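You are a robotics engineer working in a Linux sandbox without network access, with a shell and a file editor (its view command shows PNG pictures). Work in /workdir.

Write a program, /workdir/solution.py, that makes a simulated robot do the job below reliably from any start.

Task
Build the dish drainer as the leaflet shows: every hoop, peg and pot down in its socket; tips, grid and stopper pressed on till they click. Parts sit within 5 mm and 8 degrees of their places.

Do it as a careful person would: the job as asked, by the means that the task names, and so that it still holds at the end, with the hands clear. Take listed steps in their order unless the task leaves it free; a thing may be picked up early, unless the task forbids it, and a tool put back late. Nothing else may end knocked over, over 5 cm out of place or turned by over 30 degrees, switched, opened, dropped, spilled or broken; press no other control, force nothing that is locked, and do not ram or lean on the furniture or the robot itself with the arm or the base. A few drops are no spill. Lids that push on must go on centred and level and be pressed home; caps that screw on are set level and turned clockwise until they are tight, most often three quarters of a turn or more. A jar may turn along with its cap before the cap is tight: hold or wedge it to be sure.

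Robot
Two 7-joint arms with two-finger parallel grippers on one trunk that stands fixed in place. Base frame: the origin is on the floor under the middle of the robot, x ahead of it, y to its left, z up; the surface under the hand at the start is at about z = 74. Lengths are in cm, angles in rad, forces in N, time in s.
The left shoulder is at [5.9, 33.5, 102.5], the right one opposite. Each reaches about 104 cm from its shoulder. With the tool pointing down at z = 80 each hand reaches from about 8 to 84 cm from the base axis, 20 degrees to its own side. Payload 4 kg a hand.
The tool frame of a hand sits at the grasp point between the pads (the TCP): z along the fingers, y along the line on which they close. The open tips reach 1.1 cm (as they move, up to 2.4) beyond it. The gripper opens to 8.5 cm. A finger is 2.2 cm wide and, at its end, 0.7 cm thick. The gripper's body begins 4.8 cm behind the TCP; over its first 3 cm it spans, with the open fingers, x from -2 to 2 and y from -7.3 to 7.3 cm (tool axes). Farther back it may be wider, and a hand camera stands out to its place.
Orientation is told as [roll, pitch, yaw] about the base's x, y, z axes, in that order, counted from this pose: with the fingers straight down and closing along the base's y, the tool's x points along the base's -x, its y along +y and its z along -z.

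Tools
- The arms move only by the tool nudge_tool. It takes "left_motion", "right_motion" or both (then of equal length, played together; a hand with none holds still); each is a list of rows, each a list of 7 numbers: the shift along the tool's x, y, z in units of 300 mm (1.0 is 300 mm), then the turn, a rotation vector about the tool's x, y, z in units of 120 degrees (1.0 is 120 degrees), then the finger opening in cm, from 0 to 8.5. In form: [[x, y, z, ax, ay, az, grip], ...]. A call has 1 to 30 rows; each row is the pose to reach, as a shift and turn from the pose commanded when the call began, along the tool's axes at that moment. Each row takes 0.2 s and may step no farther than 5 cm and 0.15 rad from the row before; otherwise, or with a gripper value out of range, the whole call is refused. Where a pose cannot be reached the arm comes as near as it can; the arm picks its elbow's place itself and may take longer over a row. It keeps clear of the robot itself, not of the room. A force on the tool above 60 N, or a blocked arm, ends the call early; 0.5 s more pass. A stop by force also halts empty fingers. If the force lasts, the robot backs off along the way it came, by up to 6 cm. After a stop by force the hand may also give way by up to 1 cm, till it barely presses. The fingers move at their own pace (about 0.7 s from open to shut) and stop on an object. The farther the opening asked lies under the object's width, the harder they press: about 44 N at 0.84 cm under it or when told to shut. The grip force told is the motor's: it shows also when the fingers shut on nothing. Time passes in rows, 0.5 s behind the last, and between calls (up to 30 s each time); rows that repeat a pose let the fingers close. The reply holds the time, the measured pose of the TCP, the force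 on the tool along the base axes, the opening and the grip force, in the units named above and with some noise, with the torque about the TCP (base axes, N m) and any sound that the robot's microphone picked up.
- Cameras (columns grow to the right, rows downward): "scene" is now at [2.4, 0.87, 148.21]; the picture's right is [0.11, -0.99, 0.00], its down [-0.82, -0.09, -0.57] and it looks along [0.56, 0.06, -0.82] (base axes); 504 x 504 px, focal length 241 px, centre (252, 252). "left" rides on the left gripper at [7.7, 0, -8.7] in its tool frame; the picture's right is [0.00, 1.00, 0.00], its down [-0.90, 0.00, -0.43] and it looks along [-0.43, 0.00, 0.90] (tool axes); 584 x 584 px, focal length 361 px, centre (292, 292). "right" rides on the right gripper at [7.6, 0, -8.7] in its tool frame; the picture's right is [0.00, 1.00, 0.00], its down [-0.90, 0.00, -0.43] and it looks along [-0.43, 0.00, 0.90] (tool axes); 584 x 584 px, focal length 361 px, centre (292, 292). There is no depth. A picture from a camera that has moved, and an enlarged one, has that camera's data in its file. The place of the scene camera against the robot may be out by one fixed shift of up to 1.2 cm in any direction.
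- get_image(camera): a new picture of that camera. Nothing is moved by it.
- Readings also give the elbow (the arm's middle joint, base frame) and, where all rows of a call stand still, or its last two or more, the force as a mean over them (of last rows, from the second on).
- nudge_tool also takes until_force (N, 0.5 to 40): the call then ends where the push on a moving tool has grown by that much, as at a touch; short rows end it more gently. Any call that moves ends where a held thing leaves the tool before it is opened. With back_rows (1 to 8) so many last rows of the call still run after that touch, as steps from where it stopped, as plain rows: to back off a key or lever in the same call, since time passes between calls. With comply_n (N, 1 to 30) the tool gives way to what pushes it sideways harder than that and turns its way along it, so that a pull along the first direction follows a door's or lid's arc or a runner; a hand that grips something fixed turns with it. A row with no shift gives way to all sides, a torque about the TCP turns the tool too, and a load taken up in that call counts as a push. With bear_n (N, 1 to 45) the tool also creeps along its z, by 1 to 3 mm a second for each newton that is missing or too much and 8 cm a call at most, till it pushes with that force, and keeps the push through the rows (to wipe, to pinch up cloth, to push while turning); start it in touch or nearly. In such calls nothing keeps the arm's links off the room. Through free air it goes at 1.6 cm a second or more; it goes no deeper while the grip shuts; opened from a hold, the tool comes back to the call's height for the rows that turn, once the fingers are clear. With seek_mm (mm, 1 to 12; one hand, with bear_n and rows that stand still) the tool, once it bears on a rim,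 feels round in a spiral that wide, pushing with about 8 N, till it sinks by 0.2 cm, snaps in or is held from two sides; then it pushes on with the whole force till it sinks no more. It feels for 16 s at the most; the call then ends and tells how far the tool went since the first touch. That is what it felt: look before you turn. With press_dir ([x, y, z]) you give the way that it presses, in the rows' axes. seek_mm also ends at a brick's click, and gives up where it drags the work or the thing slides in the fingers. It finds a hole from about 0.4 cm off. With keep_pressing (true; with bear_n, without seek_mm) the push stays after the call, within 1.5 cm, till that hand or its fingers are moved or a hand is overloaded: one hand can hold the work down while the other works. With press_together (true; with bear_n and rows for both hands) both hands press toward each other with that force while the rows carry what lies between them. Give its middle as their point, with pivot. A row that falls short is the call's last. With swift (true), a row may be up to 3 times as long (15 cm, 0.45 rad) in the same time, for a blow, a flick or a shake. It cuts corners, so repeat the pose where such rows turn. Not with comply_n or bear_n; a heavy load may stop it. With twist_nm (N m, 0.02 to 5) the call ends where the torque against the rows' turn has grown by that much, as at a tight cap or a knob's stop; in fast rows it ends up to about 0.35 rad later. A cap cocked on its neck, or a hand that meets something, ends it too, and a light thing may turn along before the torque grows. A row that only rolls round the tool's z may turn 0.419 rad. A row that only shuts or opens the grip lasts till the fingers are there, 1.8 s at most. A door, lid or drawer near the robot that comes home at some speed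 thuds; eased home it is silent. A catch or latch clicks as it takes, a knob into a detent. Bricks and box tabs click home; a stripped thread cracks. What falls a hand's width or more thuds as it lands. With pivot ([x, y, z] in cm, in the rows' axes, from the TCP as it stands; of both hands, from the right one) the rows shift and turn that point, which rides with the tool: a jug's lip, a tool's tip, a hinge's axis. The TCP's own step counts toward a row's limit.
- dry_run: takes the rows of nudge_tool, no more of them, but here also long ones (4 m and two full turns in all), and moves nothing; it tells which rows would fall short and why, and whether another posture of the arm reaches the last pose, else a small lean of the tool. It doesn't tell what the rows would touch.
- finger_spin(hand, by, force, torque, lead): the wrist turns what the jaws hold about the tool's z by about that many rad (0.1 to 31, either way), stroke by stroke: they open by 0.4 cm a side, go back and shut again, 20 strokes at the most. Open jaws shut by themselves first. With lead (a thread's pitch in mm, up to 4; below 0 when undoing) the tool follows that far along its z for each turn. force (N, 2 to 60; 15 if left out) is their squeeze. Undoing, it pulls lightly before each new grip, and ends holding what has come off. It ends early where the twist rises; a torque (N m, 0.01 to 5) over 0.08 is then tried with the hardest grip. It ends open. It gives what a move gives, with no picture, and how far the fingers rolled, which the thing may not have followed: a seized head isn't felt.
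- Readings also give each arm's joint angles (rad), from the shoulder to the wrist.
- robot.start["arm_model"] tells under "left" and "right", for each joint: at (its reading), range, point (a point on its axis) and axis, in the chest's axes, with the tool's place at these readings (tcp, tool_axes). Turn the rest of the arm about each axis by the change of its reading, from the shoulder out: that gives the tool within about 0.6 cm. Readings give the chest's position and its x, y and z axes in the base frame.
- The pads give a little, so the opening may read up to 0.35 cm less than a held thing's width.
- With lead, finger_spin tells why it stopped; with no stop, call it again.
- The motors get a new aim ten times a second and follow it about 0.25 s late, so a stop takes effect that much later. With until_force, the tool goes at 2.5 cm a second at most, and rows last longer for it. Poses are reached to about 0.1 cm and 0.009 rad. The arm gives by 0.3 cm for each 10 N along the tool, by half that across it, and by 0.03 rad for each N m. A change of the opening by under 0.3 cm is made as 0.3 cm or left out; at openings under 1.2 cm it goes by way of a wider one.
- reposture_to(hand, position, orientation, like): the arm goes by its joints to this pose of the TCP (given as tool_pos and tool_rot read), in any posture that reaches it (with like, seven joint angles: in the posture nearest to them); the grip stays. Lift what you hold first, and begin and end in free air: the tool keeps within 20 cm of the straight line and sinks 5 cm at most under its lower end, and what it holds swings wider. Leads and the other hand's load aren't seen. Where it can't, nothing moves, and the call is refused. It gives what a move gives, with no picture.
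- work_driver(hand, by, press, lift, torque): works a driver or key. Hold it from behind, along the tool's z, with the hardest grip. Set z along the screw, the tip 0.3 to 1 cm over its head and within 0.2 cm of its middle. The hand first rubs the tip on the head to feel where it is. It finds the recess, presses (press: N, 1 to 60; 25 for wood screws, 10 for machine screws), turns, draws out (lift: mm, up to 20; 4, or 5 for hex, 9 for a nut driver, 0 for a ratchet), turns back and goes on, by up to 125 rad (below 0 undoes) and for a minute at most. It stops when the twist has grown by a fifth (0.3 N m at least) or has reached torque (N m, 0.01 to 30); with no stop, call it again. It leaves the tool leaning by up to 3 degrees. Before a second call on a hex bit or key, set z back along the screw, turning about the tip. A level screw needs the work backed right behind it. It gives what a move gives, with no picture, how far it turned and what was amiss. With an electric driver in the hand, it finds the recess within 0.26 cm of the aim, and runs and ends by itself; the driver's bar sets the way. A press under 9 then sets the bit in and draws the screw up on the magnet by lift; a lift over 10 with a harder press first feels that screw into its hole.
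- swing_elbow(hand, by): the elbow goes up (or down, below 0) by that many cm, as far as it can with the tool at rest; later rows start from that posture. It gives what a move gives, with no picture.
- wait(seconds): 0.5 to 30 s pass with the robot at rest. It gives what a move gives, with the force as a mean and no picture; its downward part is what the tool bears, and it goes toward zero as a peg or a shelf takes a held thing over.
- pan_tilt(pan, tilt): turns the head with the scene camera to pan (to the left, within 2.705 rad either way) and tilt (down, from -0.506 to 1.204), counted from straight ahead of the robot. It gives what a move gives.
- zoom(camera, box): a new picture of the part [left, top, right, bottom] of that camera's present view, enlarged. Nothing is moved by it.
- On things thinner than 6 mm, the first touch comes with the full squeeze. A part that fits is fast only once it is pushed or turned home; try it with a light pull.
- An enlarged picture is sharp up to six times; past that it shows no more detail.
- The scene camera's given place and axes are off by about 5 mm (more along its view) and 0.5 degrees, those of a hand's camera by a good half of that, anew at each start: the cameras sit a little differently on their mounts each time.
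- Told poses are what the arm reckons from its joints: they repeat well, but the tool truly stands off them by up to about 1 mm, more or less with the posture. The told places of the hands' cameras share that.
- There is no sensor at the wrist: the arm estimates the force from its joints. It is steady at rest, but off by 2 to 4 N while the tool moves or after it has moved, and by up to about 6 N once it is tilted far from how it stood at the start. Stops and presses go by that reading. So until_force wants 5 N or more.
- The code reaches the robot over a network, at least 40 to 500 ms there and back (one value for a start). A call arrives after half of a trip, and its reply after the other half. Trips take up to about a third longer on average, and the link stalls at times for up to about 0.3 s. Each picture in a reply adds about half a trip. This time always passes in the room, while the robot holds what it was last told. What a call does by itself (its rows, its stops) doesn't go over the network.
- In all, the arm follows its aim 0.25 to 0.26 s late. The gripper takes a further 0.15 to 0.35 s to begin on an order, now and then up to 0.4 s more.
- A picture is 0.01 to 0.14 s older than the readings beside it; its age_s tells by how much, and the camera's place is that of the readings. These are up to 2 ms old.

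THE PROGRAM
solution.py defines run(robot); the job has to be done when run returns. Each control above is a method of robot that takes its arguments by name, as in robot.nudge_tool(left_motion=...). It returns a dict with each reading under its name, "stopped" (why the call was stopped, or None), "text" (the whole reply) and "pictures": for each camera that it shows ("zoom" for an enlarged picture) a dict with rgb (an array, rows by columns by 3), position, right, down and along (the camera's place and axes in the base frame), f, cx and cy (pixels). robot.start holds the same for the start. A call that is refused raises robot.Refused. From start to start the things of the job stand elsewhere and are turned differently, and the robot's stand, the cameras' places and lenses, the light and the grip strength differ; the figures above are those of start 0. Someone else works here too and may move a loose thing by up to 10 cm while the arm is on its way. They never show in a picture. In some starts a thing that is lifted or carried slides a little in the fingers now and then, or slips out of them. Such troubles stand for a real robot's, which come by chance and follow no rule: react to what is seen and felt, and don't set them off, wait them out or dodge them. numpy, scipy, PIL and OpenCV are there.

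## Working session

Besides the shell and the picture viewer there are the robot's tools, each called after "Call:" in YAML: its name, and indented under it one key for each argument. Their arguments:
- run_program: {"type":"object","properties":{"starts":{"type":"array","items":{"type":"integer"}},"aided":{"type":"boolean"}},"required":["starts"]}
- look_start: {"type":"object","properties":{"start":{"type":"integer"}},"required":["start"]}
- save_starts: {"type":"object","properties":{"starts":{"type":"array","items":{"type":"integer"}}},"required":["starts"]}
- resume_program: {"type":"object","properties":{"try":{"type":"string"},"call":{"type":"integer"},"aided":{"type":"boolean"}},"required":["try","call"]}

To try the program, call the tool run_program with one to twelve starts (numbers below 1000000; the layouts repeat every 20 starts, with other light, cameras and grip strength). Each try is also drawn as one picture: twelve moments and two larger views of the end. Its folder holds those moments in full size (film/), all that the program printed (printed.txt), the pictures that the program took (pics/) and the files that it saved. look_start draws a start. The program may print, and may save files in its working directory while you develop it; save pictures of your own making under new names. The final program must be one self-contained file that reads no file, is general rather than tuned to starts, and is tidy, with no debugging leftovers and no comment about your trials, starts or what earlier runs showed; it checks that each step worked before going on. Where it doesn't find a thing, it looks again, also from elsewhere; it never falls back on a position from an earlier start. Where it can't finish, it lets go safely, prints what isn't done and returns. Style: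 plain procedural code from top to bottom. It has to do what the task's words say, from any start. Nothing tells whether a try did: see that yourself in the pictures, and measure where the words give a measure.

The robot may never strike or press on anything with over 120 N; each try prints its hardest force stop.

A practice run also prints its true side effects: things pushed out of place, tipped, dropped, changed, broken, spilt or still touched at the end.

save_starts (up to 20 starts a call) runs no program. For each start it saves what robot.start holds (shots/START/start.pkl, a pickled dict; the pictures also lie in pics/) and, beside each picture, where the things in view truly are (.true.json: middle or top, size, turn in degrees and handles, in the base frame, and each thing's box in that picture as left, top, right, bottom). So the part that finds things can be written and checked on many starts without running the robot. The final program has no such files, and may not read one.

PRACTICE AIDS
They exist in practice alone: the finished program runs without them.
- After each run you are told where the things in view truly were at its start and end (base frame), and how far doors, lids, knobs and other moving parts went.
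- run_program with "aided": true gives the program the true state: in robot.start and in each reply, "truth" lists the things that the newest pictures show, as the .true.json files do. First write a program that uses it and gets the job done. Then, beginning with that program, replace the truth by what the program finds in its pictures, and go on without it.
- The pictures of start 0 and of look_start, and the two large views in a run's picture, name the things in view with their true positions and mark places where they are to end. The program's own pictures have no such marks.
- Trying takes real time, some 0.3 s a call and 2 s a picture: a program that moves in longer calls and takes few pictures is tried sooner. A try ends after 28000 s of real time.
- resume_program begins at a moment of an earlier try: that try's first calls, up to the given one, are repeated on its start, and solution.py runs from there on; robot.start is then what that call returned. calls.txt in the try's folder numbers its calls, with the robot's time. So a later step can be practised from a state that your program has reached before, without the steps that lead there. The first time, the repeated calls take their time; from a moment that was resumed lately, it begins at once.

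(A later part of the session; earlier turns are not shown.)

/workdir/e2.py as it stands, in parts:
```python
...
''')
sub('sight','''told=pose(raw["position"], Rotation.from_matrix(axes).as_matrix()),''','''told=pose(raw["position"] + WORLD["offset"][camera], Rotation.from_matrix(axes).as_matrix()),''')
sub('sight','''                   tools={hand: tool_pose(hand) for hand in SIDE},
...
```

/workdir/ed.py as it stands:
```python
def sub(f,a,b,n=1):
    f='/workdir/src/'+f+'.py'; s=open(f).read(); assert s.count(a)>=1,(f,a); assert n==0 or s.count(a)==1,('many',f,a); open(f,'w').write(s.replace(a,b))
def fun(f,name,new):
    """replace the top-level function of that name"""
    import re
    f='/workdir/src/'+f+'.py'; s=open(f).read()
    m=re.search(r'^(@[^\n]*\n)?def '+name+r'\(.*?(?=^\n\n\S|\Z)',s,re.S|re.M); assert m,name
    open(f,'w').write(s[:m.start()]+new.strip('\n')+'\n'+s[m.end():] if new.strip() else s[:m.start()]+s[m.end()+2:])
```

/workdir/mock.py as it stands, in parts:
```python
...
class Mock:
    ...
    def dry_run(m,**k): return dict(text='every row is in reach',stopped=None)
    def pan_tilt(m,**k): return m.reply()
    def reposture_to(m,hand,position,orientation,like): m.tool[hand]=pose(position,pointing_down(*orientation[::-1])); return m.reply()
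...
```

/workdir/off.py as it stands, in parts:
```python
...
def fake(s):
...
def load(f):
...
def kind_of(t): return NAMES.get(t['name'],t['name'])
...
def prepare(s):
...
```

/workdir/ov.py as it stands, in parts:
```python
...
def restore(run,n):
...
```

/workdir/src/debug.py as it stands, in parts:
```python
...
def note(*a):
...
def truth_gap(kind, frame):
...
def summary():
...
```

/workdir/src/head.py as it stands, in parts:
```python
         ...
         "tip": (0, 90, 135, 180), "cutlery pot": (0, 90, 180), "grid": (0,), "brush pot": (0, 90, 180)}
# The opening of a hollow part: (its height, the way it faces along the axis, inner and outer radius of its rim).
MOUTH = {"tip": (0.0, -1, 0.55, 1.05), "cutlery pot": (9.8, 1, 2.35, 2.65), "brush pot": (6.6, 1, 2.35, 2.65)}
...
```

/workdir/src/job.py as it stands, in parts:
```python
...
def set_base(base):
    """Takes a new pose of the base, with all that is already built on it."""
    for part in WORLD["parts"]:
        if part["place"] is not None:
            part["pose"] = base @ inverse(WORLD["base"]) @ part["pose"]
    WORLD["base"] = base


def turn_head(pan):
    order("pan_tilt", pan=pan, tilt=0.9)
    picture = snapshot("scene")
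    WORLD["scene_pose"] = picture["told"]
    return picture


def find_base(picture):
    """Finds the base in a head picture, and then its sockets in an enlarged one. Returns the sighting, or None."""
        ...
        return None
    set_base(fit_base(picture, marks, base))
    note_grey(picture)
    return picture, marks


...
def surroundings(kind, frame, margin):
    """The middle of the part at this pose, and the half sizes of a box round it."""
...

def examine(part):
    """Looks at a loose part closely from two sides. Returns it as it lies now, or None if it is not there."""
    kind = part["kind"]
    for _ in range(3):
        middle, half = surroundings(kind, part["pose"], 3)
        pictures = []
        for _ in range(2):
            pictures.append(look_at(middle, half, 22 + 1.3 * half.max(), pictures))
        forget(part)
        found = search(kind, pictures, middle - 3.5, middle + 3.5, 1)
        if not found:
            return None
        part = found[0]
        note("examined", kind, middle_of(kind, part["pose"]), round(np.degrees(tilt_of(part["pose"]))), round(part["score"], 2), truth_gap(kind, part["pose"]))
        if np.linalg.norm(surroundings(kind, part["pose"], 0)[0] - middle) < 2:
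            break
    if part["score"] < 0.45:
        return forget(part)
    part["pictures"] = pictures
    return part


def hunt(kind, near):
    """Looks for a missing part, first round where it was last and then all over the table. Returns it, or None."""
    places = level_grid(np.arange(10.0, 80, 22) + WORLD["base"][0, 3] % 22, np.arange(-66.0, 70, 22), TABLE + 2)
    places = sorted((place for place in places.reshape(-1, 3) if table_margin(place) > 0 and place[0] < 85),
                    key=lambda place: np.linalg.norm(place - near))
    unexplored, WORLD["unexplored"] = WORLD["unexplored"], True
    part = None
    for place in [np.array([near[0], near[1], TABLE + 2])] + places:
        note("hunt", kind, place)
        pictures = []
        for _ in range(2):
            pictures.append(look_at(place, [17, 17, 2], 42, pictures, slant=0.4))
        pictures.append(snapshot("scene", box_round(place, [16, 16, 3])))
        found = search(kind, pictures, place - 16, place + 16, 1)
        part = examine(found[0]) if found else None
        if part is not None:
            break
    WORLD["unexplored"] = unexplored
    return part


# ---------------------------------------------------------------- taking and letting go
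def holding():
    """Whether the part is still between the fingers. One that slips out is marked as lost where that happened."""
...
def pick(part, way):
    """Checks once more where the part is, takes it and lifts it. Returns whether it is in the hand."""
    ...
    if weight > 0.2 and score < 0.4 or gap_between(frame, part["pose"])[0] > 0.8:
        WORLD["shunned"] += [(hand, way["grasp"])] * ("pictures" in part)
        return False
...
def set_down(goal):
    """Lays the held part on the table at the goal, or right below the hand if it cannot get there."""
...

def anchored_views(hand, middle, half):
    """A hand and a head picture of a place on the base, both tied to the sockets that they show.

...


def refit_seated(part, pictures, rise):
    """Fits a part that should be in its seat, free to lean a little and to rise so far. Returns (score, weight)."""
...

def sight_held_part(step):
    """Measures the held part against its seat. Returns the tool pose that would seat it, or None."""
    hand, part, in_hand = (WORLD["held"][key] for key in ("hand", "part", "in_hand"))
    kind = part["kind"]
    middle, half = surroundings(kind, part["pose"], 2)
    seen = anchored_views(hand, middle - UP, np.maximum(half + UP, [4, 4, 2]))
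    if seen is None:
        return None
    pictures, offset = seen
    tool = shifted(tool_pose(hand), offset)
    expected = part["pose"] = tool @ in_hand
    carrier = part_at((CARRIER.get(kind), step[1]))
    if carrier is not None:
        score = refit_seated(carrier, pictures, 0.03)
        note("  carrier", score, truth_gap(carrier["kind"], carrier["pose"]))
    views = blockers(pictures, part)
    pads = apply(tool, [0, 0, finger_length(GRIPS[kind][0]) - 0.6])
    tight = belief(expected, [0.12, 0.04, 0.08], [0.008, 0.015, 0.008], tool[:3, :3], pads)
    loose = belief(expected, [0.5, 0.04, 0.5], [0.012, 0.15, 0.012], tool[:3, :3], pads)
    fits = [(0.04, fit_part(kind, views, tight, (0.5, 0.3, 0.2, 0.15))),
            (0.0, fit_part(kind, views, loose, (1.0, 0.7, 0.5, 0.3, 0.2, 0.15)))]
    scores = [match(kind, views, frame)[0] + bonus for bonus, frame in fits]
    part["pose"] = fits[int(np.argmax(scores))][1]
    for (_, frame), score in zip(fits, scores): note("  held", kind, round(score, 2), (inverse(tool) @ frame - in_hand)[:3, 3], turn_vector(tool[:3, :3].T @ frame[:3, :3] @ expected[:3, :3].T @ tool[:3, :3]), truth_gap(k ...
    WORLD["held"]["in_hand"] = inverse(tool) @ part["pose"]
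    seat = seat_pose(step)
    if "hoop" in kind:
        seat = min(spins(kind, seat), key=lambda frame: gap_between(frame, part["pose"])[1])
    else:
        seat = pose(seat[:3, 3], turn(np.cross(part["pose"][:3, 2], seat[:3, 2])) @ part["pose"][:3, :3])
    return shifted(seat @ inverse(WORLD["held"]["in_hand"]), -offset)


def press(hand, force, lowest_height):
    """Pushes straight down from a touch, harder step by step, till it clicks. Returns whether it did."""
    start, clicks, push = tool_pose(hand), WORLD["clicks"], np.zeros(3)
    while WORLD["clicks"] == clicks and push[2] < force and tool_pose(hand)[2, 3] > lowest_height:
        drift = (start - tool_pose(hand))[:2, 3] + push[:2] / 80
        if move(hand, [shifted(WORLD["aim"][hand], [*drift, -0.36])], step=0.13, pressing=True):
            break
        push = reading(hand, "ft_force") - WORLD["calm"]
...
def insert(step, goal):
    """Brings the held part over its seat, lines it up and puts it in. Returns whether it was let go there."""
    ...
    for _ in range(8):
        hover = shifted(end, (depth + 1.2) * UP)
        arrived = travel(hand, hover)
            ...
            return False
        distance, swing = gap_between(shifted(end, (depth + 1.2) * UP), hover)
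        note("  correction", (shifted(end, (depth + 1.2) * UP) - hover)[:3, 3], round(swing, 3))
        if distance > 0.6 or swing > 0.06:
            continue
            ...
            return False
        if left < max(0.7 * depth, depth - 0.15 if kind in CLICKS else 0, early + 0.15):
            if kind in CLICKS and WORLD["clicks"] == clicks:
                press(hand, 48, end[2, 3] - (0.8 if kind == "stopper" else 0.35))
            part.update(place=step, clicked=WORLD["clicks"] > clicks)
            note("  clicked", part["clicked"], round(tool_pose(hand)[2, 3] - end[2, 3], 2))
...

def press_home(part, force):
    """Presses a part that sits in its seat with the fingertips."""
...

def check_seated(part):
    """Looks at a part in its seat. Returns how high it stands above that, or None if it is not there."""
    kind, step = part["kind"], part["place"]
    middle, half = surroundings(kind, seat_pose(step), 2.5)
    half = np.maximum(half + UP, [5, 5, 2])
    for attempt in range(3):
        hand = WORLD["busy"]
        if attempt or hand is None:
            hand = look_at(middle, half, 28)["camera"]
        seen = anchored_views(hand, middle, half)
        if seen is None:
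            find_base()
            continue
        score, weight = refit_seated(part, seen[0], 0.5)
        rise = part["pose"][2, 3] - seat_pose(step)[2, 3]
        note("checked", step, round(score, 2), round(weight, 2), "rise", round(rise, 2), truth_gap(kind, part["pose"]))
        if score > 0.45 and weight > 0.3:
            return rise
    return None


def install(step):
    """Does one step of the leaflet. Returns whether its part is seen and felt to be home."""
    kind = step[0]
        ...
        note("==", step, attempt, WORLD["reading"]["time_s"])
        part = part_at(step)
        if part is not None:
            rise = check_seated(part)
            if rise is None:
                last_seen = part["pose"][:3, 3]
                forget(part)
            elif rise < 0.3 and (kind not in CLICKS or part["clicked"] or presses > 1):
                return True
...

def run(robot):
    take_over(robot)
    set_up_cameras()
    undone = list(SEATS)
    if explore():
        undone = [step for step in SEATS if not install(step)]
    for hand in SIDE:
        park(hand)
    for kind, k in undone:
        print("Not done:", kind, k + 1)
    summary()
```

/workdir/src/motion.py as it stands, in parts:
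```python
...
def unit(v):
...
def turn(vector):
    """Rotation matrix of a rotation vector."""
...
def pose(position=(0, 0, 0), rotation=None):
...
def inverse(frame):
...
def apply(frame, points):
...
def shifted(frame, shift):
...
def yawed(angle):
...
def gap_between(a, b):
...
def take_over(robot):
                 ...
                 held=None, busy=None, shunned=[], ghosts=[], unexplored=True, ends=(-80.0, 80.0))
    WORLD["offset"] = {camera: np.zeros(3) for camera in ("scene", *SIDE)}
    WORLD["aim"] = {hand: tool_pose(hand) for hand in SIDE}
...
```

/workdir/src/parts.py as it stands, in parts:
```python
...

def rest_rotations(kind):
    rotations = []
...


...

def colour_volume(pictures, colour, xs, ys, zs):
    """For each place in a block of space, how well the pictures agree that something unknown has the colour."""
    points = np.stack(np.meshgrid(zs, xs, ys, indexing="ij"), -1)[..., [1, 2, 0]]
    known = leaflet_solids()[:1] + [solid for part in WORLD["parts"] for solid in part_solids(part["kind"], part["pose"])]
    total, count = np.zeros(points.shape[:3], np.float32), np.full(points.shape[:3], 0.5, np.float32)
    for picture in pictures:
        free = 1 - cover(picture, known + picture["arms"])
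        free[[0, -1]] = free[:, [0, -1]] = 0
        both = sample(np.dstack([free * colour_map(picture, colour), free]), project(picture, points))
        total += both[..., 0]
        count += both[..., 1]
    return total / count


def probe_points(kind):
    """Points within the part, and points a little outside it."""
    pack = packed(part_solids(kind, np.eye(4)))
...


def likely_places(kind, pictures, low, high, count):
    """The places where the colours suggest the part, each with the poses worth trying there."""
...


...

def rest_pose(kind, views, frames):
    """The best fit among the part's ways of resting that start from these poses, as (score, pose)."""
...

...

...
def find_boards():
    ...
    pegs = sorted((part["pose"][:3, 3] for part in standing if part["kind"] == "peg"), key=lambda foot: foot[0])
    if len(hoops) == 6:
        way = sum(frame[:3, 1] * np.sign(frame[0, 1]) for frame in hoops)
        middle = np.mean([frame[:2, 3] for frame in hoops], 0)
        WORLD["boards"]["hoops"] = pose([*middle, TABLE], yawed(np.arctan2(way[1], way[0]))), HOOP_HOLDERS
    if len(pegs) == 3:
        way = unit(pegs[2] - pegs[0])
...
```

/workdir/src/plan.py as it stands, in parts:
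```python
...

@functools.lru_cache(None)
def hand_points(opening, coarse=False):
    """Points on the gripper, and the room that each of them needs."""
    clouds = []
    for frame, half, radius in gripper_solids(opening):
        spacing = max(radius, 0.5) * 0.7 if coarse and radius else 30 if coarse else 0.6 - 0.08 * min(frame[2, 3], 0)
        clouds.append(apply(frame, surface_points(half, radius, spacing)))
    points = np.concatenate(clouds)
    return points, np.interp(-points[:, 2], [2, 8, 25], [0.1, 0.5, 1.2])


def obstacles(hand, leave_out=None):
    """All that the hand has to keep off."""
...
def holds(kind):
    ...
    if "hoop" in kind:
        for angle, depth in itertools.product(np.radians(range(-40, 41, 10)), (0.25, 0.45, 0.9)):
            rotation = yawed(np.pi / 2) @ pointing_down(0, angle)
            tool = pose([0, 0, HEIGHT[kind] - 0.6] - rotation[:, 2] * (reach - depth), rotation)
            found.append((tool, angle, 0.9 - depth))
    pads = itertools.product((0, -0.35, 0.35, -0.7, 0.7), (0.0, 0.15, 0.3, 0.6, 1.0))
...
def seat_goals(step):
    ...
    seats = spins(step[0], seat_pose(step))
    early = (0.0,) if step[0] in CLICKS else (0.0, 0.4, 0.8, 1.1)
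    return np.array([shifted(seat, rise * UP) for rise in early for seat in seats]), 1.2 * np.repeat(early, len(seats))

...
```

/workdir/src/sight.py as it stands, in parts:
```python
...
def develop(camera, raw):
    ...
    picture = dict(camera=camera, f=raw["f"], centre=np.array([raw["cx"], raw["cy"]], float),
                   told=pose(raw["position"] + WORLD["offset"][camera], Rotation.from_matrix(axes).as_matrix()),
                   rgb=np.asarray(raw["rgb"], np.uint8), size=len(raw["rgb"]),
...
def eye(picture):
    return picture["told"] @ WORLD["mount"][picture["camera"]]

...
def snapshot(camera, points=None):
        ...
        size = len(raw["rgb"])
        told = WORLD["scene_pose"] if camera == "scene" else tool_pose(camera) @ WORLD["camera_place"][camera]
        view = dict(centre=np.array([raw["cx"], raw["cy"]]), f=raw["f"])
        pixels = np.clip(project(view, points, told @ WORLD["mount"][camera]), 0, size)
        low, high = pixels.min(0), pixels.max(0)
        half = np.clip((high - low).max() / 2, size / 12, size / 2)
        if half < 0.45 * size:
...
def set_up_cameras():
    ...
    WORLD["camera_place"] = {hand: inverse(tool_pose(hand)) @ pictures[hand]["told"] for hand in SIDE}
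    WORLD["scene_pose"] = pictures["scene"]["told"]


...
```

```bash
cd /workdir; cat > e3.py <<'EOF'
from ed import *
sub('sight','''told=pose(raw["position"] + WORLD["offset"][camera], Rot''','''told=pose(raw["position"], Rot''')
sub('sight','''    return picture["told"] @ WORLD["mount"][picture["camera"]]''','''    return shifted(picture["told"] @ WORLD["mount"][picture["camera"]], WORLD["offset"][picture["camera"]])''')
sub('sight','''        told = WORLD["scene_pose"] if camera == "scene" else tool_pose(camera) @ WORLD["camera_place"][camera]
        view = dict(centre=np.array([raw["cx"], raw["cy"]]), f=raw["f"])
        pixels = np.clip(project(view, points, told @ WORLD["mount"][camera]), 0, size)
''','''        view = dict(centre=np.array([raw["cx"], raw["cy"]]), f=raw["f"])
        frame = eye(WORLD["head"]) if camera == "scene" else tool_pose(camera) @ WORLD["camera_place"][camera]
        pixels = np.clip(project(view, points, frame), 0, size)
''')
sub('sight','''    WORLD["scene_pose"] = pictures["scene"]["told"]
''','')
# ---- parts
fun('parts','rest_rotations','''
@functools.lru_cache(None)
def trial_rotations(kind, mode):
    """The turns to try for a part that is "standing", "resting" on something level, or lying "anyhow"."""
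    rotations = []
    for tilt in np.radians({"standing": [0], "resting": RESTS[kind], "anyhow": range(0, 181, 15)}[mode]):
        count = max(round((8 if HEIGHT[kind] < 2 else 24) * np.sin(tilt)), 1)
        rolls = range(0, 180, 15) if "hoop" in kind and (mode == "anyhow" or tilt == 0) else [0]
        rotations += [yawed(2 * np.pi * k / count) @ turn([0, tilt, 0]) @ yawed(np.radians(roll))
                      for k in range(count) for roll in rolls]
    return rotations
''')
fun('parts','colour_volume','''
def colour_volume(pictures, colour, xs, ys, zs):
    """For each place in a block of space, how well the pictures agree that something unknown has the colour."""
    points = np.stack(np.meshgrid(zs, xs, ys, indexing="ij"), -1)[..., [1, 2, 0]].astype(np.float32)
    known = [solid for part in WORLD["parts"] for solid in part_solids(part["kind"], part["pose"])]
    known += [(frame, half + [0, 1, 1], radius) for frame, half, radius in leaflet_solids()[:1]]
    total, count = np.zeros(points.shape[:3], np.float32), np.full(points.shape[:3], 0.4, np.float32)
    for picture in pictures:
        trust = WHITE_TRUST if colour == "white" and picture["camera"] != "scene" else 1.0
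        free = trust * (1 - cover(picture, known + picture["arms"]))
        free[[0, -1]] = free[:, [0, -1]] = 0
        both = sample(np.dstack([free * colour_map(picture, colour), free]), project(picture, points))
        total += both[..., 0]
        count += both[..., 1]
    return total / count
''')
sub('parts','def probe_points(kind):','@functools.lru_cache(None)\ndef probe_points(kind):')
fun('parts','likely_places','''
def likely_places(kind, mode, pictures, around=None):
    """Yields the poses worth trying at each place where the colours suggest the part, the likeliest place first."""
    cell, pad, small = 0.5, 20, HEIGHT[kind] < 3
    low, high = ([15, WORLD["ends"][0]], [90, WORLD["ends"][1]]) if around is None else (around - 5, around + 5)
    xs, ys = (np.arange(low[k] - pad * cell, high[k] + pad * cell, cell) for k in (0, 1))
    zs = TABLE + 0.25 + np.arange(0, max(HEIGHT[kind], 5.3 * (not small)) + (5 if mode == "anyhow" else 1.5), cell)
    volume = colour_volume(pictures, COLOUR[kind], xs, ys, zs) ** 2
    grid = level_grid(xs[pad:-pad], ys[pad:-pad], TABLE)
    inner, outer = probe_points(kind)
    frames = [resting(kind, rotation, (0, 0), lift) for rotation in trial_rotations(kind, mode)
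              for lift in ((0.4, 1.8) if mode == "anyhow" else (0.4,))]
    maps = []
    for frame in frames:
        shell = apply(frame, outer)
        shell = shell[(shell[:, 2] > 0.4) & (shell[:, 2] < zs[-1] - TABLE)]
        means = [sum(volume[min(k, len(zs) - 1), pad + i:i - pad, pad + j:j - pad]
                     for i, j, k in np.round((points - [0, 0, 0.25]) / cell).astype(int).tolist()) / len(points)
                 for points in (apply(frame, inner), shell)]
        maps.append(means[0] - 0.8 * means[1])
    maps = np.array(maps) * (table_margin(grid) > 0)
    for ghost in [place for ghost_kind, place in WORLD["ghosts"] if ghost_kind == kind and around is None]:
        maps[:, np.linalg.norm((grid - ghost)[..., :2], axis=-1) < 3] = 0
    while maps.max() > 0.05:
        _, i, j = np.unravel_index(maps.argmax(), maps.shape)
        near = np.linalg.norm(grid - grid[i, j], axis=-1) < (1.6 if small or kind == "peg" else 3.0)
        scores, cells = maps[:, near].max(1), maps[:, near].argmax(1)
        chosen = [n for n in np.argsort(-scores) if small or scores[n] > 0.7 * scores.max()]
        if DEBUG: note("   place", kind, mode, round(float(scores.max()), 2), grid[i, j])
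        yield [shifted(frames[n], grid[near][cells[n]]) for n in chosen[:18 if small or mode == "anyhow" else 4]]
        maps[:, near] = 0
''')
fun('parts','rest_pose','''
def best_of(fits):
    return max(fits, key=lambda fit: fit[0], default=(0.0, None))


def rest_pose(kind, pictures, frames, anyhow=False):
    """The best fit among the part's ways of resting that start from these poses, as (score, pose)."""
    middle = middle_of(kind, frames[0])
    views = blockers([picture for picture in pictures if in_frame(picture, project(picture, middle), -20)])
    fixtures = packed(fixture_solids())
    unsure = len(WORLD["boards"]) < 2

    def hovering(frame):
        return 0.0 if stands_in_holder(kind, frame) else distances(fixtures, apply(frame, SURFACE[kind])).min()

    def fitted(frame, rise, lean, reaches, strictness=0.4):
        prior = belief(frame, [2, 2, rise], [lean, lean, 0.5], pivot=middle_of(kind, frame))
        frame = fit_part(kind, views, prior, reaches)
        score, weight = match(kind, views, frame)
        score = score * min(1.0, weight / 0.6) - strictness * ramp(abs(hovering(frame)) - 0.8 * unsure, 0.15, 0.9)
        hollow = hollowness(kind, views, frame) if kind in MOUTH and score > 0.2 else 0.0
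        if "pot" in kind and hollow + 0.3 * frame[2, 2] < 0:
            frame, hollow = frame @ pose([0, 0, HEIGHT[kind]], FINGERS_DOWN), -hollow
        return score + 0.08 * hollow, frame

    rough = [fitted(frame, *((1.0, 0.2, (1.2, 0.8, 0.5)) if anyhow else (0.4, 0.02, (0.9, 0.5))), 0.0) for frame in frames]
    fits = []
    for score, frame in sorted(rough, key=lambda fit: -fit[0])[:3]:
        tilt = min(np.radians(RESTS[kind]), key=lambda rest: abs(rest - tilt_of(frame)))
        rotation = turn(unit(np.cross(UP, frame[:3, 2])) * (tilt - tilt_of(frame))) @ frame[:3, :3]
        middle = middle_of(kind, frame)
        floors = set(floor_height(box_round(middle, np.ptp(apply(frame, SURFACE[kind]), axis=0) / 2 + 0.5)))
        for floor in {TABLE + BOARD_TOP} if stands_in_holder(kind, frame) else floors | {TABLE + BOARD_TOP * unsure}:
            fits.append(fitted(resting(kind, rotation, middle, floor), 0.02, 0.003, (0.5, 0.3, 0.2)))
        if score > 0.15 and (max(floors) > TABLE or unsure or anyhow):
            score, frame = fitted(frame, 0.5, 0.6, (0.7, 0.5, 0.3, 0.3), 0.1)
            fits += [(score - 0.12, frame)] * anyhow
            for _ in range(2):
                score, frame = fitted(shifted(frame, -hovering(frame) * UP * (not unsure)), 0.06, 0.1, (0.3, 0.2))
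            lean = max(np.abs(np.radians(RESTS[kind]) - tilt_of(frame)).min(), abs(frame[2, 1]) * ("hoop" in kind))
            if lean > (0.2 if kind in ("tip", "stopper") else 0.07):
                fits.append((score - 0.02, frame))
    return best_of([fit for fit in fits if not taken(kind, fit[1])])
''')
fun('parts','search','''
def taken(kind, frame):
    """Whether a part at this pose would be inside a known one."""
    solids = [solid for part in WORLD["parts"] for solid in part_solids(part["kind"], part["pose"])]
    return bool(solids) and np.mean(distances(packed(solids), apply(frame, probe_points(kind)[0])).min(0) < 0) > 0.3


def missing(kind):
    return COUNTS[kind] - sum(part["kind"] == kind for part in WORLD["parts"])


def search(kind, mode, pictures):
    """Adds the missing parts of the kind that the pictures show to the known ones."""
    fits = []
    for frames in itertools.islice(likely_places(kind, mode, pictures), missing(kind) + 5):
        fits.append(rest_pose(kind, pictures, frames))
        if fits[-1][1] is not None: note("  fit", kind, round(fits[-1][0], 2), middle_of(kind, fits[-1][1]), round(np.degrees(tilt_of(fits[-1][1]))))
        if sum(score > 0.65 for score, _ in fits) >= missing(kind):
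            break
    for score, frame in sorted(fits, key=lambda fit: -fit[0]):
        if score > 0.42 and missing(kind) and not taken(kind, frame):
            WORLD["parts"].append(dict(kind=kind, pose=frame, place=None, score=score))


def take_stock(pictures):
    """Forgets the loose parts that the pictures do not bear out, and looks for all that are missing."""
    for part in [part for part in WORLD["parts"] if part["place"] is None]:
        views = blockers(pictures, part)
        frame = fit_part(part["kind"], views, belief(part["pose"], [0.3, 0.3, 0.02], [0.01] * 3), (0.5, 0.3))
        score, weight = match(part["kind"], views, frame)
        if weight > 0.5 and score < 0.35:
            note("  gone", part["kind"], middle_of(part["kind"], frame), round(score, 2))
            forget(part)
    for kind, mode in SEARCH_ORDER:
        if missing(kind):
            search(kind, mode, pictures)
            find_boards()


def forget(part):
    WORLD["parts"] = [other for other in WORLD["parts"] if other is not part]
''')
fun('job','forget','')
sub('parts','''    if len(hoops) == 6:
        way = sum(frame[:3, 1] * np.sign(frame[0, 1]) for frame in hoops)
        middle = np.mean([frame[:2, 3] for frame in hoops], 0)
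        WORLD["boards"]["hoops"] = pose([*middle, TABLE], yawed(np.arctan2(way[1], way[0]))), HOOP_HOLDERS
''','''    if len(hoops) >= 5:
        way = sum(frame[:3, 1] * np.sign(frame[0, 1]) for frame in hoops)
        rotation = yawed(np.arctan2(way[1], way[0]))
        feet = np.array([frame[:3, 3] for frame in hoops]) @ rotation
        middle = rotation @ (feet.min(0) + feet.max(0)) / 2
        WORLD["boards"]["hoops"] = pose([*middle[:2], TABLE], rotation), HOOP_HOLDERS
''')
sub('head','''# The opening of a hollow''','''SEARCH_ORDER = [("low hoop", "standing"), ("tall hoop", "standing"), ("cutlery pot", "resting"), ("peg", "standing")]
SEARCH_ORDER += [(kind, "resting") for kind in ("brush pot", "grid", "tip", "stopper", "low hoop", "tall hoop", "peg")]
WHITE_TRUST = 0.3
# The opening of a hollow''')
# ---- job
fun('job','turn_head','''
def turn_head(pan):
    order("pan_tilt", pan=pan, tilt=0.9)
    WORLD["head"] = snapshot("scene")
    return WORLD["head"]
''')
sub('job','''    set_base(fit_base(picture, marks, base))
    note_grey(picture)
    return picture, marks''','''    set_base(fit_base(picture, marks, base))
    return picture, marks''')
fun('job','explore','''
def park_both():
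    for hand in SIDE:
        park(hand)


def head_views():
    """Enlarged head pictures that cover the table, with both arms out of the way."""
    park_both()
    return [snapshot("scene", box_round(WORLD["base"][:3, 3] + [x, y, 2], [17, 17, 3]))
            for x in (-10, 18) for y in (-48, -16, 16, 48)]


def overviews(point, count, hands=tuple(SIDE)):
    pictures = []
    for _ in range(count):
        pictures.append(look_at(point, [21, 21, 2], 45, pictures, hands, 0.37))
    return pictures


def explore():
    """Calibrates the cameras on the base and finds the table, the leaflet and the parts. Returns whether it could."""
    park_both()
    WORLD["posture"] = {hand: reading(hand, "joint angles").tolist() for hand in SIDE}
    wide, sighting = [turn_head(-0.6), turn_head(0.6)], None
    for pan in (0.05, 0.35, -0.25):
        sighting = sighting or find_base(turn_head(pan))
    if sighting is None:
        return False
    note_grey(sighting[0])
    find_table(wide + [WORLD["head"]])
    WORLD["leaflet"] = find_leaflet(WORLD["head"])
    middle = WORLD["base"][:3, 3]
    pictures, sightings = head_views(), [sighting]
    for hand, side in SIDE.items():
        views = [look_at(middle + 2 * UP, 30, distance, (), [hand], 0.35, side * twist)
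                 for distance, twist in ((40, -1.7), (32, -0.55), (40, 0.6), (34, 1.7))]
        note_grey(views[1])
        pictures += overviews(middle + [0, 33 * side, 2], 3, [hand])
        for picture in views + pictures[-3:]:
            marks = socket_marks(picture, WORLD["base"], 3, 0.04)[1]
            sightings += [(picture, marks)] * (len(marks) >= 6)
    calibrate(sightings)
    WORLD["leaflet"] = find_leaflet(WORLD["head"])
    take_stock(pictures)
    WORLD["unexplored"] = False
    for kind in ("tall hoop", "low hoop", "peg", "cutlery pot", "brush pot"):
        while missing(kind) and hunt(kind, middle):
            find_boards()
    return True
''')
fun('job','examine','''
def examine(part):
    """Looks at a loose part closely from two sides. Returns whether it is there; its pose is then up to date."""
    kind = part["kind"]
    for _ in range(3):
        middle, half = surroundings(kind, part["pose"], 3)
        pictures = []
        for _ in range(2):
            pictures.append(look_at(middle, half, 22 + 1.3 * half.max(), pictures))
        head = snapshot("scene", box_round(middle, half))
        forget(part)
        fits = [rest_pose(kind, pictures, [part["pose"]])]
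        for mode in ("resting", "anyhow"):
            if mode == "resting" or best_of(fits)[0] < SURE[COLOUR[kind]]:
                for frames in itertools.islice(likely_places(kind, mode, pictures + [head], middle), 2):
                    fits.append(rest_pose(kind, pictures, frames, mode == "anyhow"))
                    if best_of(fits)[0] > SURE[COLOUR[kind]]:
                        break
        score, frame = best_of(fits)
        note("examined", kind, [round(float(f[0]), 2) for f in fits], *(() if frame is None else (middle_of(kind, frame), round(np.degrees(tilt_of(frame))), truth_gap(kind, frame))))
        if score < 0.35:
            break
        part.update(pose=frame, examined=True)
        WORLD["parts"].append(part)
        if np.linalg.norm(surroundings(kind, frame, 0)[0] - middle) < 2.5:
            break
    if score < SURE[COLOUR[kind]] - 0.2:
        WORLD["ghosts"].append((kind, middle))
        forget(part)
    return score >= SURE[COLOUR[kind]] - 0.2
''')
fun('job','hunt','''
def hunt(kind, near):
    """Looks for a missing part: with the head all over the table, then with a hand. Returns the part, or None."""
    note("hunt", kind, near)
    unexplored, WORLD["unexplored"] = WORLD["unexplored"], True
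    pictures = head_views()
    relocate()
    known = [id(part) for part in WORLD["parts"]]
    take_stock(pictures)
    part = next((part for part in WORLD["parts"] if part["kind"] == kind and id(part) not in known and examine(part)), None)
    for place in [None, near] + [WORLD["base"][:3, 3] + [x, y, 0] for x, y in ((0, 0), (5, -35), (5, 35), (25, -30), (25, 30))]:
        if part is None and missing(kind):
            if place is not None:
                pictures += overviews(np.array([place[0], place[1], TABLE + 2]), 2)
            guesses = itertools.islice(likely_places(kind, "resting", pictures), 6)
            guesses = sorted(guesses, key=lambda frames: np.linalg.norm(middle_of(kind, frames[0]) - near))
            guesses = [dict(kind=kind, pose=frames[0], place=None) for frames in guesses[:2]]
            part = next((guess for guess in guesses if examine(guess)), None)
    WORLD["unexplored"] = unexplored
    return part
''')
sub('head','WHITE_TRUST = 0.3\n','WHITE_TRUST = 0.3\nSURE = {"white": 0.68, "black": 0.75, "teal": 0.75, "orange": 0.8}\n')
EOF
python3 e3.py; cat > t20.py <<'EOF'
"""survey benchmark: python3 t20.py old|014 'list' [v]"""
exec(open('ov.py').read().split("if __name__")[0])
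import io
if len(sys.argv)<4: LOG=io.StringIO()
if os.environ.get('WT'): WHITE_TRUST=float(os.environ['WT'])
def gather(ps):
    T=[]
    for p in ps:
        for t in p['truth'] or []:
            if not any(o['name']==t['name'] and np.allclose(o['centre'],t['centre'],atol=0.5) for o in T): T.append(t)
    return T
for s in eval(sys.argv[2]):
    if sys.argv[1]=='old':
        P,T=prepare(s); p=load(P['scene'][0]); ps=[load(P[n][0]) for n in ('scene_left','over_left0','over_left1','over_left2','scene_near','scene_far','over_right0','over_right1','over_right2')]
    else:
        run=f'runs/014_start{s}'; fake(s); restore(run,20); WORLD.update(parts=[],boards={}); p=load(f'{run}/p003.pkl'); ps=[load(f'{run}/p{n:03d}.pkl') for n in (4,5,6,7,11,12,13,17,18,19)]; T=gather(ps)
    if os.environ.get('HEAD'): ps=[q for q in ps if q['camera']=='scene']
    t0=time.time(); find_table([p]); WORLD['leaflet']=find_leaflet(p); take_stock(ps); out=[]
    for part in WORLD['parts']:
        k=part['kind']; m=middle_of(k,part['pose']); ts=[t for t in T if kind_of(t)==k]; tl=np.degrees(tilt_of(part['pose']))
        if not ts: out+=[f"{k}? {m.round(1)} {tl:.0f} s{part['score']:.2f}"]*int(tl>1 or part['score']<.7); continue
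        t=min(ts,key=lambda t:np.linalg.norm(t['centre']-m)); e=m-t['centre']
        if np.linalg.norm(e)>.5 or abs(tl-t['tilt'])>5 or part['score']<.52: out.append(f"{k} e{e.round(1)} {tl:.0f}/{t['tilt']} s{part['score']:.2f}")
    print(s,f'{time.time()-t0:.0f}s',WORLD['ends'],{k:missing(k) for k in COUNTS if missing(k)} or '','; '.join(out),flush=True)
EOF
export OMP_NUM_THREADS=1; (python3 t20.py 014 '[0,1,2,3,5]' > v/a.txt 2>&1 &  python3 t20.py 014 '[6,9,14,17,18]' > v/b.txt 2>&1; wait); tail -n 8 v/a.txt v/b.txt
```

```text
==> v/a.txt <==
0 16s [-79. 104.]  
1 11s [-83. 105.]  
2 14s [-84. 103.]  tip e[0.1 0.1 0.3] 16/38 s0.75; stopper? [ 45.5 -45.3  75.2] 113 s0.81
3 18s [-86. 105.]  stopper? [ 62.2 -32.6  76.2] 0 s0.58
5 16s [-81. 107.]  

==> v/b.txt <==
6 15s [-81. 107.]  
9 12s [-65. 108.]  
14 12s [-76. 107.]  cutlery pot e[-0.2  0.2  0.4] 12/13 s0.81
17 15s [-85. 107.]  
18 11s [-86. 105.]  tip e[-0.1  0.1 -0.2] 135/35 s0.72; stopper? [ 71.6 -43.8  75.2] 113 s0.76
```

```bash
cd /workdir; export OMP_NUM_THREADS=1; (python3 t20.py old 'range(20)' > v/a.txt 2>&1 &  HEAD=1 python3 t20.py 014 '[0,1,2,3,5,6,9,14,17,18]' > v/b.txt 2>&1; wait); cut -c1-250 v/a.txt v/b.txt | sed 's/\[-[0-9. ]*\] //'
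```

```text
0 15s  stopper e[0.1 0.2 0.1] 53/0 s0.52
1 11s  
2 12s  grid e[ 0.4 -0.4 -0.8] 0/0 s0.72; tip e[0.2 0.1 0.3] 19/38 s0.81; stopper? [ 45.5 -45.4  75.2] 113 s0.74
3 11s  
4 11s  grid e[ 0.4 -0.3 -0.8] 0/0 s0.72
5 12s  
6 11s  
7 11s  
8 11s  
9 13s  
10 12s  tip e[-0.4  0.1  0.7] 180/180 s0.91
11 11s  tip e[-0.1  0.2 -0.3] 90/29 s0.72
12 11s  grid e[ 0.2 -0.4 -0.8] 0/0 s0.73; stopper? [ 37.5 -20.7  76.1] 26 s0.70
13 22s  grid e[ 0.5 -0.4 -0.8] 0/0 s0.56; tip e[-0.1  0.  -0.1] 168/0 s0.75; tip e[0.1 0.1 0. ] 180/0 s0.66; stopper? [ 51.8 -14.   76.2] 0 s0.67
14 12s  
15 12s  
16 14s  
17 11s  
18 12s  tip e[-0.1 -0.1 -0.2] 135/35 s0.75; stopper? [ 71.6 -44.   75.2] 113 s0.80
19 12s  
0 8s {'stopper': 1} peg e[ 0.8 -0.4 -0.4] 6/0 s0.75; peg e[ 1.3 -0.6 -0.8] 6/0 s0.74; tip e[ 0.8 -0.2 -0.6] 90/0 s0.97; tip e[-6.5 82.5 -0.6] 135/0 s0.52
1 6s  peg e[ 0.8 -0.5 -0.8] 5/0 s0.76; grid e[ 0.3 -0.4 -0.8] 0/0 s0.86
2 6s  cutlery pot e[ 0.8 -0.4 -0.7] 105/12 s0.68; peg e[ 0.6 -0.5 -0.7] 4/0 s0.77; peg e[ 0.7 -0.4 -0.7] 5/0 s0.75; grid e[ 0.4 -0.2 -0.8] 0/0 s0.88; tip e[ 0.2  0.1 -0.1] 21/38 s0.94; stopper? [ 45.5 -45.3  75.2] 113 s0.84
3 9s {'stopper': 1} peg e[ 0.7 -0.5 -0.7] 5/0 s0.77; peg e[ 0.9 -0.6 -0.8] 5/0 s0.74; brush pot e[ 0.6 -0.2 -0.7] 90/0 s0.74; grid e[ 0.4 -0.3 -0.8] 0/0 s0.81
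5 9s  cutlery pot e[ 1.  -0.6 -0.8] 0/0 s0.68; peg e[ 1.1 -0.7 -0.9] 6/0 s0.73; peg e[ 1.4 -0.7 -0.8] 7/0 s0.72; brush pot e[ 0.8 -0.3 -0.8] 0/0 s1.01; tip e[ 0.5 -0.2  0.2] 90/180 s0.83
6 7s  cutlery pot e[ 0.7 -0.4 -0.8] 0/0 s0.75; peg e[ 0.6 -0.5 -0.5] 5/0 s0.73; peg e[ 1.  -0.7 -0.9] 5/0 s0.70; tip e[-0.4  0.3  0.9] 122/0 s1.00
9 8s  grid e[ 0.4 -0.4 -0.8] 0/0 s0.87; tip e[ 9.6 81.   0.1] 135/135 s0.54; stopper? [ 29.1 -24.8  76.2] 53 s0.83
14 8s  cutlery pot e[ 0.5 -0.1 -0.2] 15/13 s0.82; peg e[ 1.1 -0.4 -0.7] 5/0 s0.67; tip e[-2.3 78.1  0.1] 135/134 s0.52
17 8s  peg e[ 0.7 -0.6 -0.4] 5/0 s0.77; peg e[ 1.1 -0.7 -0.7] 5/0 s0.73; peg e[ 0.7 -0.8 -0.7] 5/0 s0.72; grid e[ 0.6 -0.5 -0.8] 0/0 s0.88
18 8s  cutlery pot e[ 0.6 -0.3 -0.8] 0/0 s0.71; peg e[ 0.8 -0.4 -0.7] 5/0 s0.73; peg e[ 1.  -0.5 -0.7] 6/0 s0.70; peg e[ 1.2 -0.5 -0.9] 6/0 s0.69; brush pot e[ 0.7 -0.1 -0.8] 0/0 s1.00; grid e[ 0.4 -0.2 -0.8] 0/0 s0.89; tip e[ 0.1 -0.1 -0
```

```bash
cd /workdir; cat > e4.py <<'EOF'
from ed import *
sub('parts','floors | {TABLE + BOARD_TOP * unsure}:','floors | unsure:')
sub('parts','''    unsure = len(WORLD["boards"]) < 2
''','''    unsure = {TABLE + BOARD_TOP} if len(WORLD["boards"]) < 2 else set()
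''')
sub('parts','- 0.8 * unsure, 0.15, 0.9)','- 0.8 * len(unsure), 0.15, 0.9)')
sub('parts','def rest_pose(kind, pictures, frames, anyhow=False):','def rest_pose(kind, mode, pictures, frames):')
sub('parts','''    fixtures = packed(fixture_solids())
    unsure''','''    fixtures, anyhow = packed(fixture_solids()), mode == "anyhow"
    unsure''')
sub('parts','''        if score > 0.15 and (max(floors) > TABLE or unsure or anyhow):''','''        if anyhow or score > 0.15 and (max(floors) > TABLE or unsure) and not stands_in_holder(kind, frame):''')
sub('parts','fits.append(rest_pose(kind, pictures, frames))','fits.append(rest_pose(kind, mode, pictures, frames))')
sub('parts','if sum(score > 0.65 for score, _ in fits)','if sum(score > SURE[COLOUR[kind]] - 0.05 for score, _ in fits)')
sub('parts','if score > 0.42 and missing','if score > SURE[COLOUR[kind]] - 0.23 and missing')
sub('parts','WHITE_TRUST if','0.3 if')
sub('head','WHITE_TRUST = 0.3\n','# A match above this leaves no doubt about a part of the colour.\n')
sub('job','rest_pose(kind, pictures, [part["pose"]])','rest_pose(kind, "resting", pictures, [part["pose"]])')
sub('job','rest_pose(kind, pictures, frames, mode == "anyhow")','rest_pose(kind, mode, pictures, frames)')
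sub('job','''[(hand, way["grasp"])] * ("pictures" in part)''','''[(hand, way["grasp"])] * ("examined" in part)''')
sub('plan','(0.25, 0.45, 0.9)):','(0.3, 0.6, 0.9, 1.6)):')
sub('plan','found.append((tool, angle, 0.9 - depth))','found.append((tool, angle, 1.5 * ramp(depth, 1.6, 0.0) ** 2))')
sub('plan','(0.0, 0.4, 0.8, 1.1)','(0.0, 0.4, 0.8, 1.2)')
sub('plan','1.2 * np.repeat(early','1.0 * np.repeat(early')
sub('job','''def park_both():''','''def relocate():
    """Finds the base anew, in case it has been moved."""
    park_both()
    before = WORLD["base"]
    if find_base(snapshot("scene")) is None or gap_between(before, WORLD["base"])[0] < 0.4:
        set_base(before)
    else: note("BASE MOVED", WORLD["base"][:2, 3] - before[:2, 3])


def park_both():''')
fun('job','anchored_views','''
def seated_parts():
    return [part for part in WORLD["parts"] if part["place"] is not None]


def anchored_views(hand, middle, half):
    """A hand and a head picture of a place on the base, both tied to the sockets that they show.

    Returns them with the hand's true offset from its told place, or None if the base is not where it was."""
    scene = snapshot("scene", np.r_[box_round(middle, half), apply(WORLD["base"], box_round(UP, [15, 10, 1]))])
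    score, marks = socket_marks(scene, WORLD["base"], 0.8, 0.016)
    if score > 0.2 and len(marks) >= 4:
        set_base(fit_base(scene, marks, WORLD["base"]))
    close = snapshot(hand, box_round(middle, half))
    close_score, close_marks = socket_marks(close, WORLD["base"], 0.6)
    offset = np.zeros(3)
    if close_score > 0.2 and close_marks:
        offset[:2] = least_squares(lambda xy: np.r_[xy / 0.2, socket_misses(
            close, close_marks, WORLD["base"], shifted(eye(close), [*xy, 0])) / 0.04], offset[:2], loss="soft_l1").x
        close["told"], close["arms"] = shifted(close["told"], offset), placed(pose(offset), close["arms"])
    note("  anchor", round(float(score), 2), len(marks), round(float(close_score), 2), len(close_marks), offset[:2], WORLD["base"][:2, 3])
    if max(score, close_score) < 0.2:
        fits = [match(part["kind"], blockers([scene, close], part), part["pose"]) for part in seated_parts()]
        note("  in place", np.round(fits, 1).tolist())
        if sum(weight * (score - 0.3) for score, weight in fits) <= 0:
            return None
    return [close, scene], offset
''')
fun('job','sight_held_part','''
def sight_held_part(step):
    """Measures the held part against its seat. Returns the tool pose that would seat it, or None."""
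    hand, part, in_hand = (WORLD["held"][key] for key in ("hand", "part", "in_hand"))
    kind = part["kind"]
    middle, half = surroundings(kind, part["pose"], 2)
    seen = anchored_views(hand, middle - UP, np.maximum(half + UP, [4, 4, 2]))
    if seen is None:
        relocate()
        return seat_pose(step) @ inverse(in_hand)
    pictures, offset = seen
    tool = shifted(tool_pose(hand), offset)
    expected = part["pose"] = tool @ in_hand
    carrier = part_at((CARRIER.get(kind), step[1]))
    if carrier is not None:
        score = refit_seated(carrier, pictures, 0.03)
        note("  carrier", np.round(score, 2), truth_gap(carrier["kind"], carrier["pose"]))
    views = blockers(pictures, part)
    pads = apply(tool, [0, 0, finger_length(GRIPS[kind][0]) - 0.6])
    axes = yawed(np.arctan2(-tool[0, 1], tool[1, 1]))
    guesses = [(0.0, 0.0, [0.12, 0.04, 0.08], 0.015, (0.5, 0.3, 0.2, 0.15)),
               (0.04, 0.65, [0.12, 0.04, 0.4], 0.02, (0.6, 0.4, 0.2, 0.15)),
               (0.1, 0.0, [0.6, 0.04, 0.6], 0.05 if HEIGHT[kind] < 3 else 0.2, (1.2, 0.8, 0.5, 0.3, 0.2, 0.15))]
    fits = []
    for doubt, slide, shifts, swing, reaches in guesses:
        prior = belief(shifted(expected, -slide * UP), shifts, [0.008, swing, 0.008], axes, pads)
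        frame = fit_part(kind, views, prior, reaches)
        fits.append((match(kind, views, frame)[0] - doubt, frame))
    score, part["pose"] = best_of(fits)
    note("  held", kind, [round(float(f[0]), 2) for f in fits], (part["pose"] - expected)[:3, 3] @ axes, round(gap_between(part["pose"], expected)[1], 2), truth_gap(kind, part["pose"]))
    WORLD["held"]["in_hand"] = inverse(tool) @ part["pose"]
    if score < 0.3:
        return None
    seat = seat_pose(step)
    if "hoop" in kind:
        seat = min(spins(kind, seat), key=lambda frame: gap_between(frame, part["pose"])[1])
    else:
        seat = pose(seat[:3, 3], turn(np.cross(part["pose"][:3, 2], seat[:3, 2])) @ part["pose"][:3, :3])
    return shifted(seat @ inverse(WORLD["held"]["in_hand"]), -offset)
''')
sub('job','''        relocate()
        return seat_pose(step) @ inverse(in_hand)
''','''        before = WORLD["base"]
        relocate()
        return None if WORLD["base"] is before or not holding() else plan_release(*seat_goals(step)) @ inverse(in_hand)
''')
sub('job','''        if left < max(0.7 * depth, depth - 0.15 if kind in CLICKS else 0, early + 0.15):
            if kind in CLICKS and WORLD["clicks"] == clicks:
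                press(hand, 48, end[2, 3] - (0.8 if kind == "stopper" else 0.35))
''','''        entered = left < max(0.7 * depth, depth - 0.12 if kind in CLICKS else 0, early + 0.15)
        if kind in CLICKS and WORLD["clicks"] == clicks and left < depth + 0.2:
            press(hand, 48 if entered else 22, end[2, 3] - (0.8 if kind == "stopper" else 0.35))
        if entered or WORLD["clicks"] > clicks:
''')
sub('job','''        hover = shifted(end, (depth + 1.2) * UP)''','''        hover = shifted(end, (depth + 1.5) * UP)''')
sub('job','gap_between(shifted(end, (depth + 1.2) * UP), hover)','gap_between(shifted(end, (depth + 1.5) * UP), hover)')
sub('job','(shifted(end, (depth + 1.2) * UP) - hover)','(shifted(end, (depth + 1.5) * UP) - hover)')
sub('job','if distance > 0.6 or swing > 0.06:','if distance > 0.9 or swing > 0.06:')
fun('job','check_seated','''
def check_seated(part):
    """Looks at a part in its seat. Returns how high it stands above that, or None if it is not there."""
    kind, step = part["kind"], part["place"]
    middle, half = surroundings(kind, seat_pose(step), 2.5)
    half, earlier = np.maximum(half + UP, [5, 5, 2]), []
    for attempt in range(3):
        hand = WORLD["busy"]
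        if attempt or hand is None or np.linalg.norm(tool_pose(hand)[:3, 3] - middle) > 15:
            earlier.append(look_at(middle, half, 28, earlier))
            hand = earlier[-1]["camera"]
        seen = anchored_views(hand, middle, half)
        if seen is None:
            relocate()
            middle = surroundings(kind, seat_pose(step), 0)[0]
            continue
        score, weight = refit_seated(part, seen[0], 0.5)
        rise = part["pose"][2, 3] - seat_pose(step)[2, 3]
        note("checked", step, round(score, 2), round(weight, 2), "rise", round(rise, 2), truth_gap(kind, part["pose"]))
        if score > 0.45 and weight > 0.3:
            return rise
    return None
''')
fun('job','install','''
def next_part(kind, near, trusted):
    """The loose part of the kind to take next, with its pose checked; a missing one comes first. None if there is none."""
    for _ in range(3):
        if missing(kind) and kind not in WORLD["given up"]:
            part = hunt(kind, near)
            if part is not None:
                return part
            WORLD["given up"].add(kind)
        loose = [part for part in WORLD["parts"] if part["kind"] == kind and part["place"] is None]
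        if not loose:
            return hunt(kind, near)
        part = min(loose, key=lambda part: np.linalg.norm(middle_of(kind, part["pose"]) - near))
        if trusted and stands_in_holder(kind, part["pose"]) or examine(part):
            return part
        near = middle_of(kind, part["pose"])
        WORLD["given up"].discard(kind)
    return None


def install(step):
    """Does one step of the leaflet. Returns whether its part is seen and felt to be home."""
    kind = step[0]
    if kind in CARRIER and part_at((CARRIER[kind], step[1])) is None:
        return False
    WORLD["shunned"] = []
    last_seen, detours, presses = seat_pose(step)[:3, 3], 0, 0
    for attempt in range(14):
        note("==", step, attempt, WORLD["reading"]["time_s"])
        part = part_at(step)
        if part is not None:
            rise = check_seated(part)
            if rise is None:
                part.update(place=None, lost=True)
            elif rise < 0.3 and (kind not in CLICKS or part["clicked"] or presses > 1):
                return True
            elif presses > 2:
                return False
            else:
                presses += 1
                press_home(part, 50 if kind in CLICKS else 12 * presses)
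        else:
            part = next_part(kind, last_seen, attempt == 0)
            if part is None:
                return False
            way = choose_way(part, step, detours)
            note("way", way and (way["hand"], way["detour"], round(float(way["cost"]), 1), "lean", np.degrees(np.arccos([-way["grasp"][2, 2], -way["end"][2, 2]])).round(), "to", round(np.degrees(tilt_of(way["goal"])))))
            if way is None:
                park_both()
                WORLD["shunned"] = []
            elif pick(part, way):
                if way["detour"]:
                    set_down(way["goal"])
                    detours += 1
                elif not insert(step, way["goal"]) and holding():
                    set_down(plan_release(*table_goals(part)))
            if "lost" in part and gap_between(part["pose"], seat_pose(step))[0] < DEPTH[kind] + 2:
                del part["lost"]
                part.update(place=step, clicked=False, pose=seat_pose(step))
        last_seen = middle_of(kind, part["pose"])
        if "lost" in part:
            forget(part)
            WORLD["ghosts"], presses = [], 0
            WORLD["given up"].discard(kind)
    return False


def doubtful_steps():
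    """The steps whose parts are not plainly home in a head picture of the whole drainer."""
    park_both()
    picture = snapshot("scene", apply(WORLD["base"], box_round(6 * UP, [17, 12, 6])))
    steps = []
    for step in SEATS:
        part = part_at(step)
        score, weight = refit_seated(dict(part), [picture], 0.03, part) if part else (0.0, 1.0)
        note("  final", step, round(score, 2), round(weight, 2))
        steps += [step] * (weight > 0.2 and score < 0.5)
    return steps
''')
fun('job','run','''
def run(robot):
    take_over(robot)
    set_up_cameras()
    undone = list(SEATS)
    if explore():
        undone = [step for step in SEATS if not install(step)]
        doubtful = doubtful_steps()
        undone = [step for step in SEATS if step in undone + doubtful and not install(step)]
    park_both()
    for kind, k in undone:
        print("Not done:", kind, k + 1)
    summary()
''')
sub('job','''        part = part_at(step)
        score, weight = refit_seated(dict(part), [picture], 0.03, part) if part else (0.0, 1.0)
        note("  final", step, round(score, 2), round(weight, 2))
        steps += [step] * (weight > 0.2 and score < 0.5)
    return steps
''','''        part = part_at(step)
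        score, weight = refit_seated(part, [picture], 0.03) if part else (0.0, 1.0)
        note("  final", step, round(score, 2), round(weight, 2))
        if weight > 0.2 and score < 0.45:
            steps.append(step)
    return steps
''')
sub('motion','''    WORLD["offset"] =''','''    WORLD["given up"] = set()
    WORLD["offset"] =''')
sub('job','''    for part in WORLD["parts"]:
        if part["place"] is not None:
            part["pose"] = base @ inverse(WORLD["base"]) @ part["pose"]
''','''    for part in seated_parts():
        part["pose"] = base @ inverse(WORLD["base"]) @ part["pose"]
''')
fun('job','seated_parts','')
sub('parts','def forget(part):','''def seated_parts():
    return [part for part in WORLD["parts"] if part["place"] is not None]


def forget(part):''')
EOF
python3 e4.py; sed -i 's/SCENE=WORLD\[.scene_pose.\]/SCENE=develop("scene",START["pictures"]["scene"])["told"]/; s/    def pan_tilt(m,\*\*k)/    def swing_elbow(m,**k): return m.reply()\n    def pan_tilt(m,**k)/' mock.py; export OMP_NUM_THREADS=1; (timeout 550 python3 mock.py 1 3 9 > v/a.txt 2>&1 &  timeout 550 python3 mock.py 14 6 12 > v/b.txt 2>&1; wait); grep -v HIT v/a.txt | tail -n 12; grep -v HIT v/b.txt | tail -n 12
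```

```text
DROPPED tall hoop [50.43 47.75 92.9 ]
DROPPED tall hoop [34.07 47.54 92.9 ]
mock 1 sim 1130 cpu 76 picks 29 seated 16
DROPPED low hoop [34.26 44.89 91.25]
DROPPED low hoop [54.76 50.04 91.25]
mock 14 sim 1257 cpu 86 picks 28 seated 16
```

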